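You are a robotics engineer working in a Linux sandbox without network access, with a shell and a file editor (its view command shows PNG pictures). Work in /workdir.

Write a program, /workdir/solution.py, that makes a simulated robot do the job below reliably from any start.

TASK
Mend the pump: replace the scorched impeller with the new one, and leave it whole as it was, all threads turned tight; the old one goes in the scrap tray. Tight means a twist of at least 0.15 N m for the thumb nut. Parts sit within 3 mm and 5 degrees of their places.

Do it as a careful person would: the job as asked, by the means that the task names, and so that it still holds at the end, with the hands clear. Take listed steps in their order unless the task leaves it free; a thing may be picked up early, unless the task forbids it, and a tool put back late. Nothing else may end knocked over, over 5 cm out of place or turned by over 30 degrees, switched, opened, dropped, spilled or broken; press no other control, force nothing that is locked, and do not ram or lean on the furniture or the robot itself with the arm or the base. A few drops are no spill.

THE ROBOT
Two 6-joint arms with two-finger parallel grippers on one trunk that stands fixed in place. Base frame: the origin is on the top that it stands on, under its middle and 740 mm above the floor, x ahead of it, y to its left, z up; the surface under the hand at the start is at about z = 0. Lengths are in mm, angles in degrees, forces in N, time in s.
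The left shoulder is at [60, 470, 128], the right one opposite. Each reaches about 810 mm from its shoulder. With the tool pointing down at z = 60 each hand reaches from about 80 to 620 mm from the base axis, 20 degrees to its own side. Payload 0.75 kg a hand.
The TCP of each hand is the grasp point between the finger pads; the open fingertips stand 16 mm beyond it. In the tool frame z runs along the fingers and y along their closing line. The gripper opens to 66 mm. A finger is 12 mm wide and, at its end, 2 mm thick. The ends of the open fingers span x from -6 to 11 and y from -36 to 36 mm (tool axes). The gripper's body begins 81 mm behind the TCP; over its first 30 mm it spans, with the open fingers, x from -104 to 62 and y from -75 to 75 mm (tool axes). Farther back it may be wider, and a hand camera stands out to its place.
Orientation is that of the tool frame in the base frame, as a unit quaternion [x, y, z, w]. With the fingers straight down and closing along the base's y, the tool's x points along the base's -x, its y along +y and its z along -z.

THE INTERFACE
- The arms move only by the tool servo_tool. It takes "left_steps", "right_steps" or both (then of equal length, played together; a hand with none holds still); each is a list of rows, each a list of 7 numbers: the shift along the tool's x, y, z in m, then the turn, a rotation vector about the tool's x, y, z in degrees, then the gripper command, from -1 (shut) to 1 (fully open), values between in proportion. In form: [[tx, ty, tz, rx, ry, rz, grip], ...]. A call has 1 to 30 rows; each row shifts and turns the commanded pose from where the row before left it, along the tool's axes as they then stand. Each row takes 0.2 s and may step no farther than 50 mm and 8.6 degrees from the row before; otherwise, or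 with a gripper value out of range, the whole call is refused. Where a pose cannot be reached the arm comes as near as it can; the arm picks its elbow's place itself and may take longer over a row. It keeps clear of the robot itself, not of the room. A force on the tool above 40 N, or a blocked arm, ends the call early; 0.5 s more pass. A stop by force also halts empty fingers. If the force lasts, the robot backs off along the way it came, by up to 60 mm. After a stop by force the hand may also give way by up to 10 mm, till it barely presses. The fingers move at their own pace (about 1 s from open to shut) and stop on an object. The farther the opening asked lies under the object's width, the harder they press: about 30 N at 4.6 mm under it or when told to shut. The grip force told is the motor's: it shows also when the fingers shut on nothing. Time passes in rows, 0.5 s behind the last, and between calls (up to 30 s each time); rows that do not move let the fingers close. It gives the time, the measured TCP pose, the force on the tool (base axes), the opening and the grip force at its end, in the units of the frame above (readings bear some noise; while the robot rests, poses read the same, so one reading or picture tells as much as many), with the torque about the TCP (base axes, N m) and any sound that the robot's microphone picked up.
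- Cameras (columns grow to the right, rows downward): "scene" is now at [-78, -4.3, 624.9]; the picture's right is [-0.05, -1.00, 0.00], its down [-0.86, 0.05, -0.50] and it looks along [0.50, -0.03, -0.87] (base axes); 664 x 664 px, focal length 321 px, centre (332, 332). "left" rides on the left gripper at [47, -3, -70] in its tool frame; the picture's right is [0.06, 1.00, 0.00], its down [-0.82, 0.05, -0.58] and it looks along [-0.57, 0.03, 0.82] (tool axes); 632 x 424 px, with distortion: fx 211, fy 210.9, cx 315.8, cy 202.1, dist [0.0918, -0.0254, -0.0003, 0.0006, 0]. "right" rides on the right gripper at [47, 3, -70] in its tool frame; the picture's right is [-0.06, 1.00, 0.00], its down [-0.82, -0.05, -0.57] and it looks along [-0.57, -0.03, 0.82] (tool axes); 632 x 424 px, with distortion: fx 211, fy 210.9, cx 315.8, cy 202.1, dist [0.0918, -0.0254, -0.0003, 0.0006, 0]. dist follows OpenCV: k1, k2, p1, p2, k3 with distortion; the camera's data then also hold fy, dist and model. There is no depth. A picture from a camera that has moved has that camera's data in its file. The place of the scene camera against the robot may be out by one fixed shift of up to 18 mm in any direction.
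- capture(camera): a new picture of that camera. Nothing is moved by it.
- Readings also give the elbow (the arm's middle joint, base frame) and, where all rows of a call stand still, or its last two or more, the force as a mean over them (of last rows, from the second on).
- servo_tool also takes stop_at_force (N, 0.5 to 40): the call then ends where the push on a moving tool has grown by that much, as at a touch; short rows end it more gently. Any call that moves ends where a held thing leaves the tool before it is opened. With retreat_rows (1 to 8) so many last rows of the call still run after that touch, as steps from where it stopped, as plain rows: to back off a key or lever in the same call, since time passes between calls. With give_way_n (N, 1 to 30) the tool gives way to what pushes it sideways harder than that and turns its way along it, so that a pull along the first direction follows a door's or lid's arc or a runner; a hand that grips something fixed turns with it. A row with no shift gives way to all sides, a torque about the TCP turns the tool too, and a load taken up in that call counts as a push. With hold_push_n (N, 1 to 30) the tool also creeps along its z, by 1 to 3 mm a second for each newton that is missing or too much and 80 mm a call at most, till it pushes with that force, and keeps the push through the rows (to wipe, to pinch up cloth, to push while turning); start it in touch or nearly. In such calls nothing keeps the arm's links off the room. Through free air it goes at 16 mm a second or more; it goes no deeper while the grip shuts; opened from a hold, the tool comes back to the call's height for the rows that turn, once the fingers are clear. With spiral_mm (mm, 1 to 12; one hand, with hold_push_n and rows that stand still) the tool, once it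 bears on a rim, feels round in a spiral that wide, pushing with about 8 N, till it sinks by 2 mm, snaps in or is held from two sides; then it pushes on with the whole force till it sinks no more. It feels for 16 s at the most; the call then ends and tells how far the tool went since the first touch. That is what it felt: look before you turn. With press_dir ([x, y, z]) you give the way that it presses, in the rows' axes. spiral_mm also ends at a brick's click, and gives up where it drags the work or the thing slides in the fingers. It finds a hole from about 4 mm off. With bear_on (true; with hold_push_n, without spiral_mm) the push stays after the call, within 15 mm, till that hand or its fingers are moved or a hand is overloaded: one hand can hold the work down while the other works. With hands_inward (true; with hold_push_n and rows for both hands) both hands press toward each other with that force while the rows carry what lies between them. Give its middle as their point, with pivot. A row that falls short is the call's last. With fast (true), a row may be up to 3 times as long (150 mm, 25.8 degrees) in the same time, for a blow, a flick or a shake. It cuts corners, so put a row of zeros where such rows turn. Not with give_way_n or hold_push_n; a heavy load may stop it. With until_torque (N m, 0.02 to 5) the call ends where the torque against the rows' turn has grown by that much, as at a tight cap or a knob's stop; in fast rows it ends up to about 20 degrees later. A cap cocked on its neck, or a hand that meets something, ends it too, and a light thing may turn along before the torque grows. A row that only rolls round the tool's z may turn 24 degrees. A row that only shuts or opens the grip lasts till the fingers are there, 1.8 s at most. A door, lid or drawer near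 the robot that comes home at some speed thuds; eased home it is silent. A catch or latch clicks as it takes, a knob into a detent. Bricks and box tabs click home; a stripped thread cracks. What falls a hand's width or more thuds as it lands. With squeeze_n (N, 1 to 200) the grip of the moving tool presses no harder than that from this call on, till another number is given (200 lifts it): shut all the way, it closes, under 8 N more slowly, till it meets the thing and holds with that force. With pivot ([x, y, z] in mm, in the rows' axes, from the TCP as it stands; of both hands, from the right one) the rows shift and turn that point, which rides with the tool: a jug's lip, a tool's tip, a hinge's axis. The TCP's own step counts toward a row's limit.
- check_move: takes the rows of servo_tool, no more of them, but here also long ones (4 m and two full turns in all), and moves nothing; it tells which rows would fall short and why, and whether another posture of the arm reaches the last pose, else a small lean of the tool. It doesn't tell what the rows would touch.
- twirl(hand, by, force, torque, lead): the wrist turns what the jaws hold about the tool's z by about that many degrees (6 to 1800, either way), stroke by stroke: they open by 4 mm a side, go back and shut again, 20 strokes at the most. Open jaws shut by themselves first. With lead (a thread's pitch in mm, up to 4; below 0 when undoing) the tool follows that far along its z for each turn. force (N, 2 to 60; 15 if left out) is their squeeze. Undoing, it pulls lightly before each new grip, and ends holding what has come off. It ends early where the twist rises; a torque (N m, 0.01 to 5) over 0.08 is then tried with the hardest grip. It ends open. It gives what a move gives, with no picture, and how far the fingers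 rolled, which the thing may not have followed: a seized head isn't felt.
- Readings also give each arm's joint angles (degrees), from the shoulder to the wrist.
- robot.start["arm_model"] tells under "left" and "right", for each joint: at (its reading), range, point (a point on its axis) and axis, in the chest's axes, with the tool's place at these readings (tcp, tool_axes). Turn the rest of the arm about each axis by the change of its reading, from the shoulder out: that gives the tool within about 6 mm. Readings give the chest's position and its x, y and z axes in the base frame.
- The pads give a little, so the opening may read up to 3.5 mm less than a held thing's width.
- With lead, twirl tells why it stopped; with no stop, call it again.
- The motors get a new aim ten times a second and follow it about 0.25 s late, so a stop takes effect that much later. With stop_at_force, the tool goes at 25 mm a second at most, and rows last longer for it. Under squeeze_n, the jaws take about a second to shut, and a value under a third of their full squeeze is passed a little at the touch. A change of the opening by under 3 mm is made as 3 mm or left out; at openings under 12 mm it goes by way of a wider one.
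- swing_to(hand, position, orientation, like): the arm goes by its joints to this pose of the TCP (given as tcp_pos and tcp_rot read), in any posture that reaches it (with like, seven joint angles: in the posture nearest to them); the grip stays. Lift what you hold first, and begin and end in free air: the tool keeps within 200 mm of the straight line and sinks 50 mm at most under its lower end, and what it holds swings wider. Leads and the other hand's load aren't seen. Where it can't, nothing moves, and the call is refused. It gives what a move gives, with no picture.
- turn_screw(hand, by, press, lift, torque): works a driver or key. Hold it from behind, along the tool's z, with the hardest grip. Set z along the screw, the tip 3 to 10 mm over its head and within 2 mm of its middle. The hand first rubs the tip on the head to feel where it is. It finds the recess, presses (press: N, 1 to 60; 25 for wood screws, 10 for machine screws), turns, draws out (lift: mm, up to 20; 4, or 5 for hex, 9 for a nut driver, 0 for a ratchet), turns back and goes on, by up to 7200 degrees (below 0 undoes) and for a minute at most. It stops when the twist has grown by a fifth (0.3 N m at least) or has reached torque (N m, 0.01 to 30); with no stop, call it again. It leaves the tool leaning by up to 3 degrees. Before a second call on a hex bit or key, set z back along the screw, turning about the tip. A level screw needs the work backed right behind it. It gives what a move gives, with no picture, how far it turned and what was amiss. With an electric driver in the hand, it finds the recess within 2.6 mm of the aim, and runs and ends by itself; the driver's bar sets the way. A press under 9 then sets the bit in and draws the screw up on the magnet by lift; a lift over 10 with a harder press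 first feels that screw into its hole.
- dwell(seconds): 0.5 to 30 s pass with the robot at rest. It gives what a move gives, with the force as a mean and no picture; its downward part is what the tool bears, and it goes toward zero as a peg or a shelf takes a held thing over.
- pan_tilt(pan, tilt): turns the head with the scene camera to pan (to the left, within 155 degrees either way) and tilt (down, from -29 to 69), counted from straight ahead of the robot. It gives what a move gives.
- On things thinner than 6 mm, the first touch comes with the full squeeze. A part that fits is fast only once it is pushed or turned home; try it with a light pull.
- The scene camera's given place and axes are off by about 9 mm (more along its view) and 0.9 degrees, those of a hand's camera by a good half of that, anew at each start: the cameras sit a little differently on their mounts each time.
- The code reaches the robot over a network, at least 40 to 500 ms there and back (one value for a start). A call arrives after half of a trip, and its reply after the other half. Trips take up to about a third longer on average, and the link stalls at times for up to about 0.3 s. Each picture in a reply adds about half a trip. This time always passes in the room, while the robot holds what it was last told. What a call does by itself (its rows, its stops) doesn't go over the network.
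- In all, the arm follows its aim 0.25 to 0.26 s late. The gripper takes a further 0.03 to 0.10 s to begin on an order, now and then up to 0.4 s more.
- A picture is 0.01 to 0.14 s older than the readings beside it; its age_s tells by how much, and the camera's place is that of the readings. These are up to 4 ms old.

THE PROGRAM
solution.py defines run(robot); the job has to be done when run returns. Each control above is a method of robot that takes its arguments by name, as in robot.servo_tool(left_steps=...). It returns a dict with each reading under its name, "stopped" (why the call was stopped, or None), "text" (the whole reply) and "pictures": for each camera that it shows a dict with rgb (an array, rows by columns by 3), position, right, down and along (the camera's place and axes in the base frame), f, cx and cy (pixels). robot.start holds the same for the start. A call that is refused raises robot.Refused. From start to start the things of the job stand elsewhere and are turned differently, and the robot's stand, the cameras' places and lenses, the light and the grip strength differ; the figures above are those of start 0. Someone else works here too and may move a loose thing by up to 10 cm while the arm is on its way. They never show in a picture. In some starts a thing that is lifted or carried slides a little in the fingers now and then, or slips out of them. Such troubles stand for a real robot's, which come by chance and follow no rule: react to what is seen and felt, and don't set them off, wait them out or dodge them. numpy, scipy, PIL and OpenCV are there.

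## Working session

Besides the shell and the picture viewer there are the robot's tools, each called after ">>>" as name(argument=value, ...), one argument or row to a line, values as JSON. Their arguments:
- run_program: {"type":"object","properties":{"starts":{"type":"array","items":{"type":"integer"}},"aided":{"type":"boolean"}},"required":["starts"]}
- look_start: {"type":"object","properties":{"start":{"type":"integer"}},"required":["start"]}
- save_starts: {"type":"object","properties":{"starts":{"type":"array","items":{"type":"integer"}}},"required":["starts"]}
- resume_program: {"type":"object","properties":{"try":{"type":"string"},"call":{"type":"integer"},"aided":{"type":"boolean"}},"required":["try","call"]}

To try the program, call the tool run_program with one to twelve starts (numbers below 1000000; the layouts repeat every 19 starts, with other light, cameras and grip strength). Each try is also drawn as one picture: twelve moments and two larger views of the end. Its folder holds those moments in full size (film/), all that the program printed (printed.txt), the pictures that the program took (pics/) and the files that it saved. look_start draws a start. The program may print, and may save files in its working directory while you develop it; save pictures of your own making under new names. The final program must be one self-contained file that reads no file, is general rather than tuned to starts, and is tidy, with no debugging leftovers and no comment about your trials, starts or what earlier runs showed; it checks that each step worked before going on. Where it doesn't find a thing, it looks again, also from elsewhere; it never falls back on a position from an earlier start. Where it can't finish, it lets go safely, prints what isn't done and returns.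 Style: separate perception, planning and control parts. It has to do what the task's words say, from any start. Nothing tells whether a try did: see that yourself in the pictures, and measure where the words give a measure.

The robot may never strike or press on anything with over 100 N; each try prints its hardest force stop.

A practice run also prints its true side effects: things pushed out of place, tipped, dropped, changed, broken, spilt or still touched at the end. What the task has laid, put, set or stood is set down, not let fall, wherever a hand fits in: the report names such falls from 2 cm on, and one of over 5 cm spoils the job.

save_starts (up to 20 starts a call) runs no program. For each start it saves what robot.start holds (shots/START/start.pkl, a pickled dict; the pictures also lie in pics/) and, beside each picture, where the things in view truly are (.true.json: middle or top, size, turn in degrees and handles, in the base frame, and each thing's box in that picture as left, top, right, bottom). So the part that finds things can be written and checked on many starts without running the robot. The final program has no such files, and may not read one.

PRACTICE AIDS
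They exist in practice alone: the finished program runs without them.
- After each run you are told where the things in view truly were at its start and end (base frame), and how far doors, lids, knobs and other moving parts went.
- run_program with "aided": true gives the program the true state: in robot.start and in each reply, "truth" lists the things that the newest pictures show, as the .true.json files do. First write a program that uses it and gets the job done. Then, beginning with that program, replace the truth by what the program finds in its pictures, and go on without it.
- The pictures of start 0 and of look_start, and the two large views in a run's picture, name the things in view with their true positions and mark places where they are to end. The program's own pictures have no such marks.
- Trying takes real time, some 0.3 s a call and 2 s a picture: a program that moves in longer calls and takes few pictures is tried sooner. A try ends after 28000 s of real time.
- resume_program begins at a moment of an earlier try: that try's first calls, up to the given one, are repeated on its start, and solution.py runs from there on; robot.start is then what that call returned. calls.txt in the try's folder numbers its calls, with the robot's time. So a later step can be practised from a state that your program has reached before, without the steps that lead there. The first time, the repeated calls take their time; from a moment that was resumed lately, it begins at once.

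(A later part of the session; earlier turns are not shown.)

View /workdir/v/final_check.png

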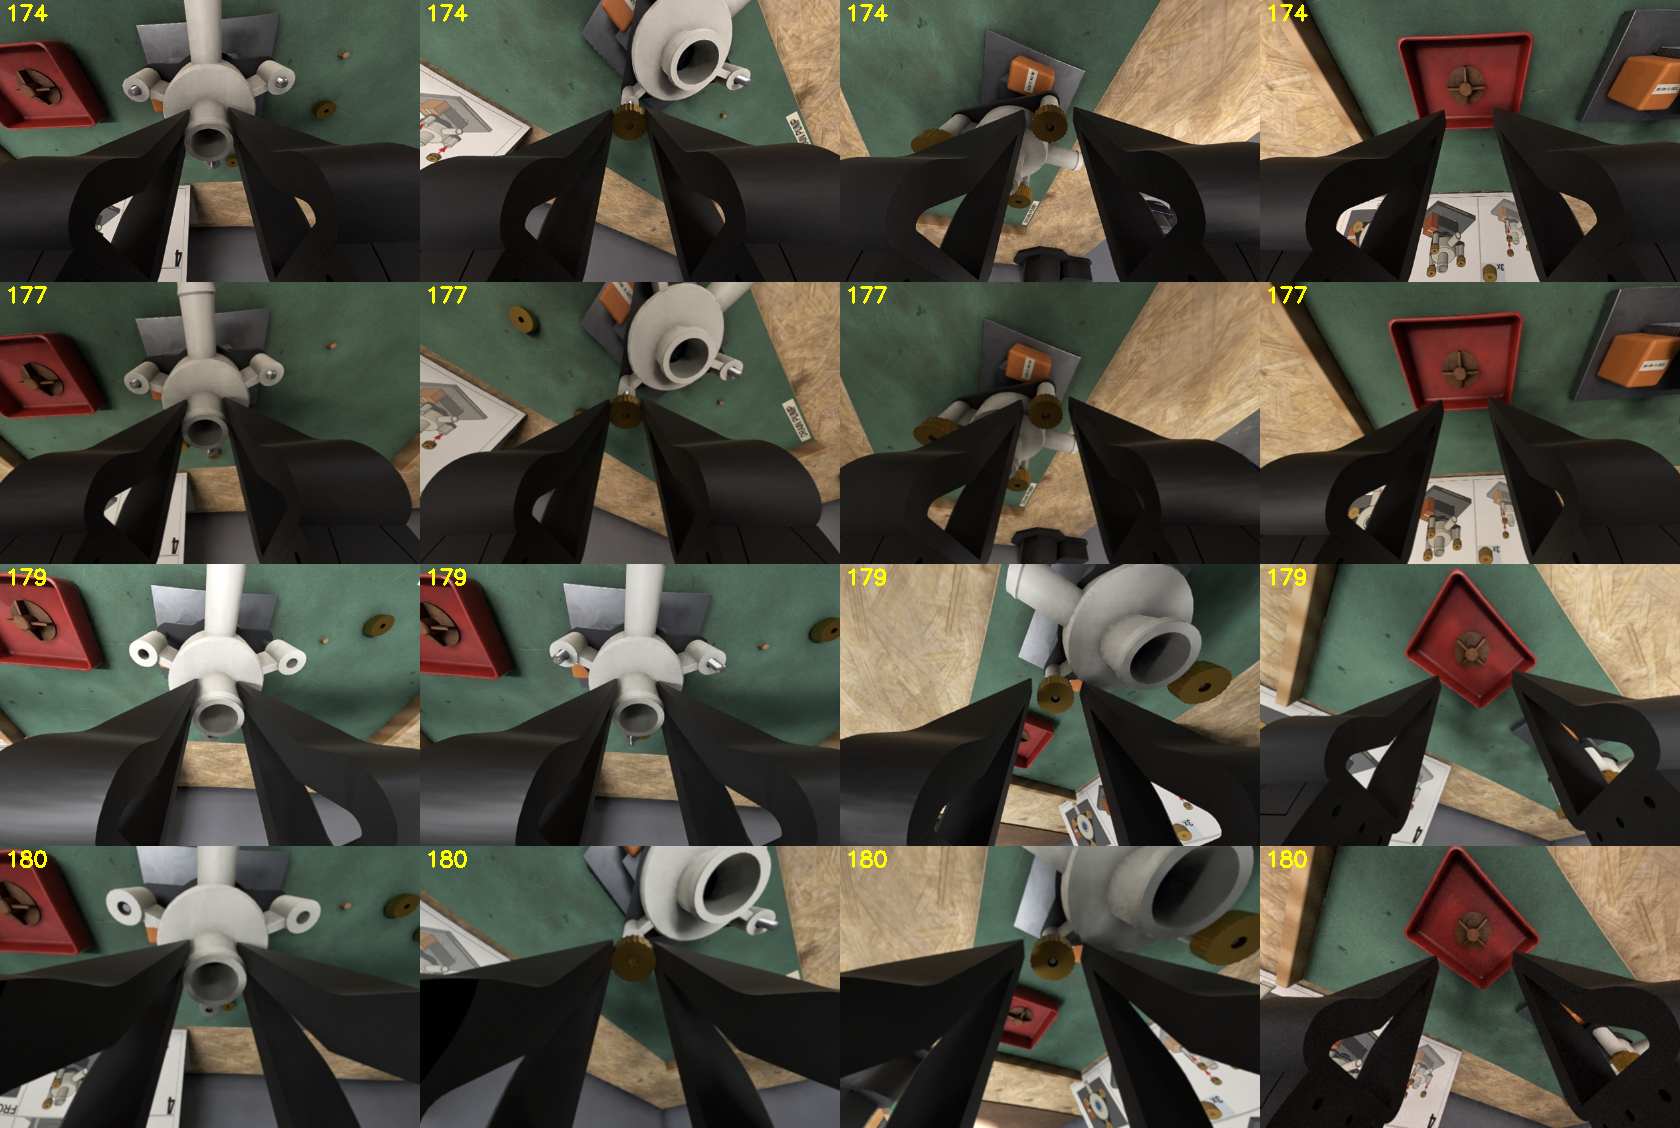

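```bash
cd /workdir && python - <<'E'
import glob, cv2, numpy as np
rows=[]
def blue(p):
    h=cv2.cvtColor(cv2.imread(p),cv2.COLOR_BGR2HSV)
    return int(((h[...,0]>98)&(h[...,0]<120)&(h[...,1]>120)&(h[...,2]>50)).sum())
for s in (174,177,179,180):
    ps=sorted(p for p in glob.glob(f'runs/075_start{s}/pics/*.png') if 'scene' not in p)
    ps=ps[int(len(ps)*.3):int(len(ps)*.6)]
    k=max(i for i,p in enumerate(ps) if blue(p)>1500)
    ims=[cv2.resize(cv2.imread(p),(420,282)) for p in (ps[k-2],ps[k-1],ps[k],ps[min(k+1,len(ps)-1)])]
    for im in ims: cv2.putText(im,str(s),(5,20),0,.7,(0,255,255),2)
    rows.append(np.hstack(ims))
ps=sorted(p for p in glob.glob('runs/075_start173/pics/*.png') if 'scene' not in p)
ims=[cv2.resize(cv2.imread(ps[i]),(420,282)) for i in (-30,-20,-10,-1)]
for im in ims: cv2.putText(im,'173',(5,20),0,.7,(0,255,255),2)
rows.append(np.hstack(ims))
cv2.imwrite('v/final_check2.png',np.vstack(rows))
E
sed -n '/def draw_off/,/^    def [a-z_]*(self.*$/p' solution.py; tail -22 runs/075_start173/calls.txt | cut -c1-200
```

```text
    def draw_off(self, hand, thing, limit):
        """Pulls the gripped thing up, with limit N at most, till it is clear of the studs.

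        A pull that nears the motor's weight is ended with a tug, so that the motor stays behind.
        If the thing holds fast it is let go on its seat. Gives whether it came off.
        """
        start, seat = hand.pose, thing.seat
        for _ in range(50):
            way, pull = offset(start, hand.pose), -hand.force[2]
            if not hand.load and way[2] > 4 and pull < SNAG:
                self.carry(hand, thing, start)
            if pull > (SNAG if hand.load else limit) or not hand.load and way[2] > 9:
                break
            if seat[2, 3] + way[2] > STUD_TOP + 5:
                self.see_load(hand)
                return True
            if hand.load:
                hand.push([*(giving_way(hand.force) - .4 * way[:2]), 4])
            else:
                hand.push([*-.4 * way[:2], 2.5 if pull < HEAVY else 20])
        hand.move(start, step=3, free=False)
        hand.release(thing.part.opening)
        thing.seat = seat
        return False

    def recover(self):
464 780.5 s servo_tool
465 781.8 s servo_tool
466 783.4 s servo_tool
467 783.7 s capture
468 786.5 s servo_tool
469 786.8 s capture
470 789.2 s servo_tool
471 790.2 s servo_tool
472 790.5 s capture
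473 792.4 s servo_tool
474 793.4 s servo_tool
475 794.5 s servo_tool
476 795.5 s servo_tool
477 796.5 s servo_tool
478 797.5 s servo_tool
479 799.5 s servo_tool
480 800.5 s servo_tool
481 801.7 s servo_tool
482 802.6 s servo_tool
483 803.9 s servo_tool
484 807.3 s servo_tool
485 811.4 s servo_tool
```

View /workdir/v/final_check2.png

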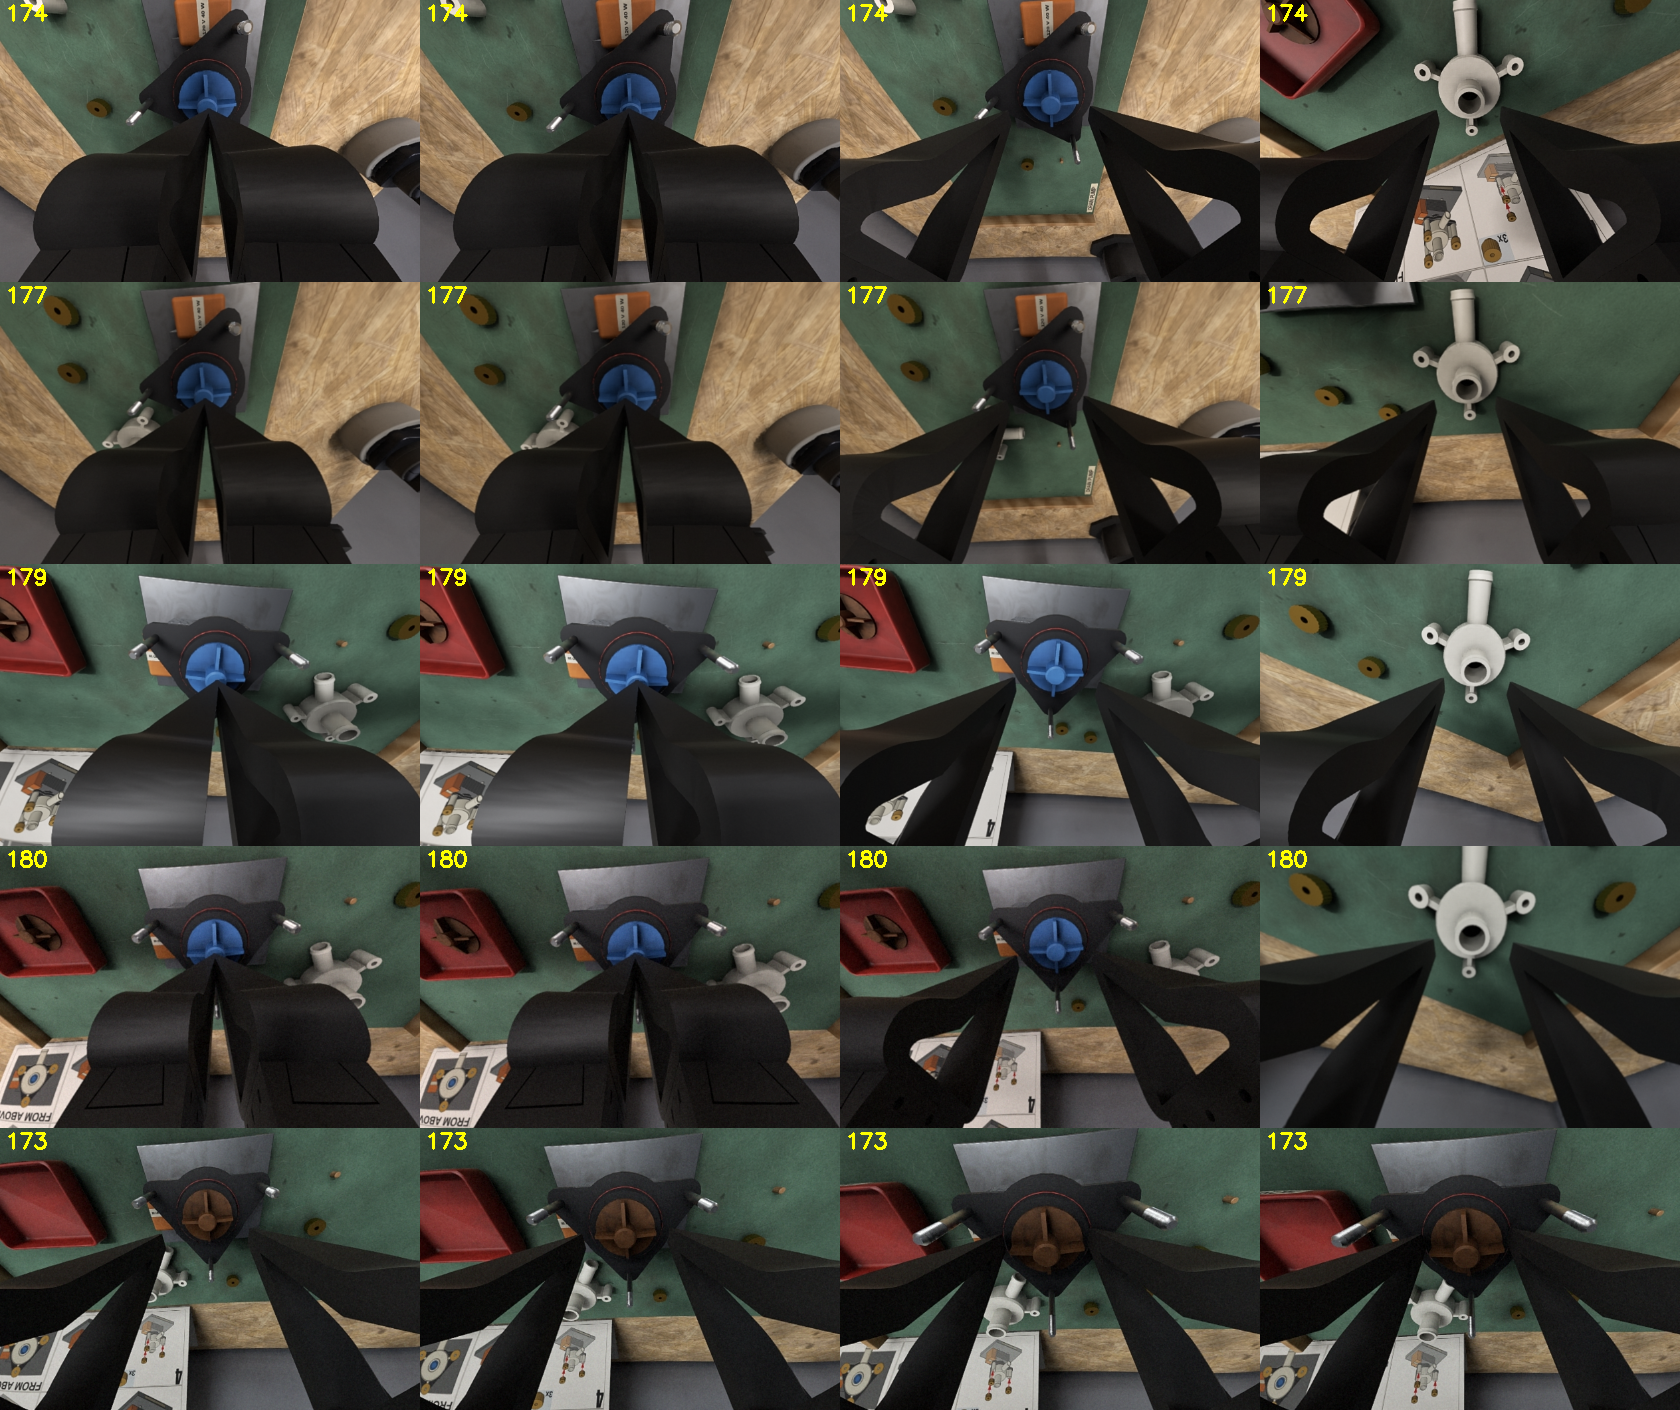

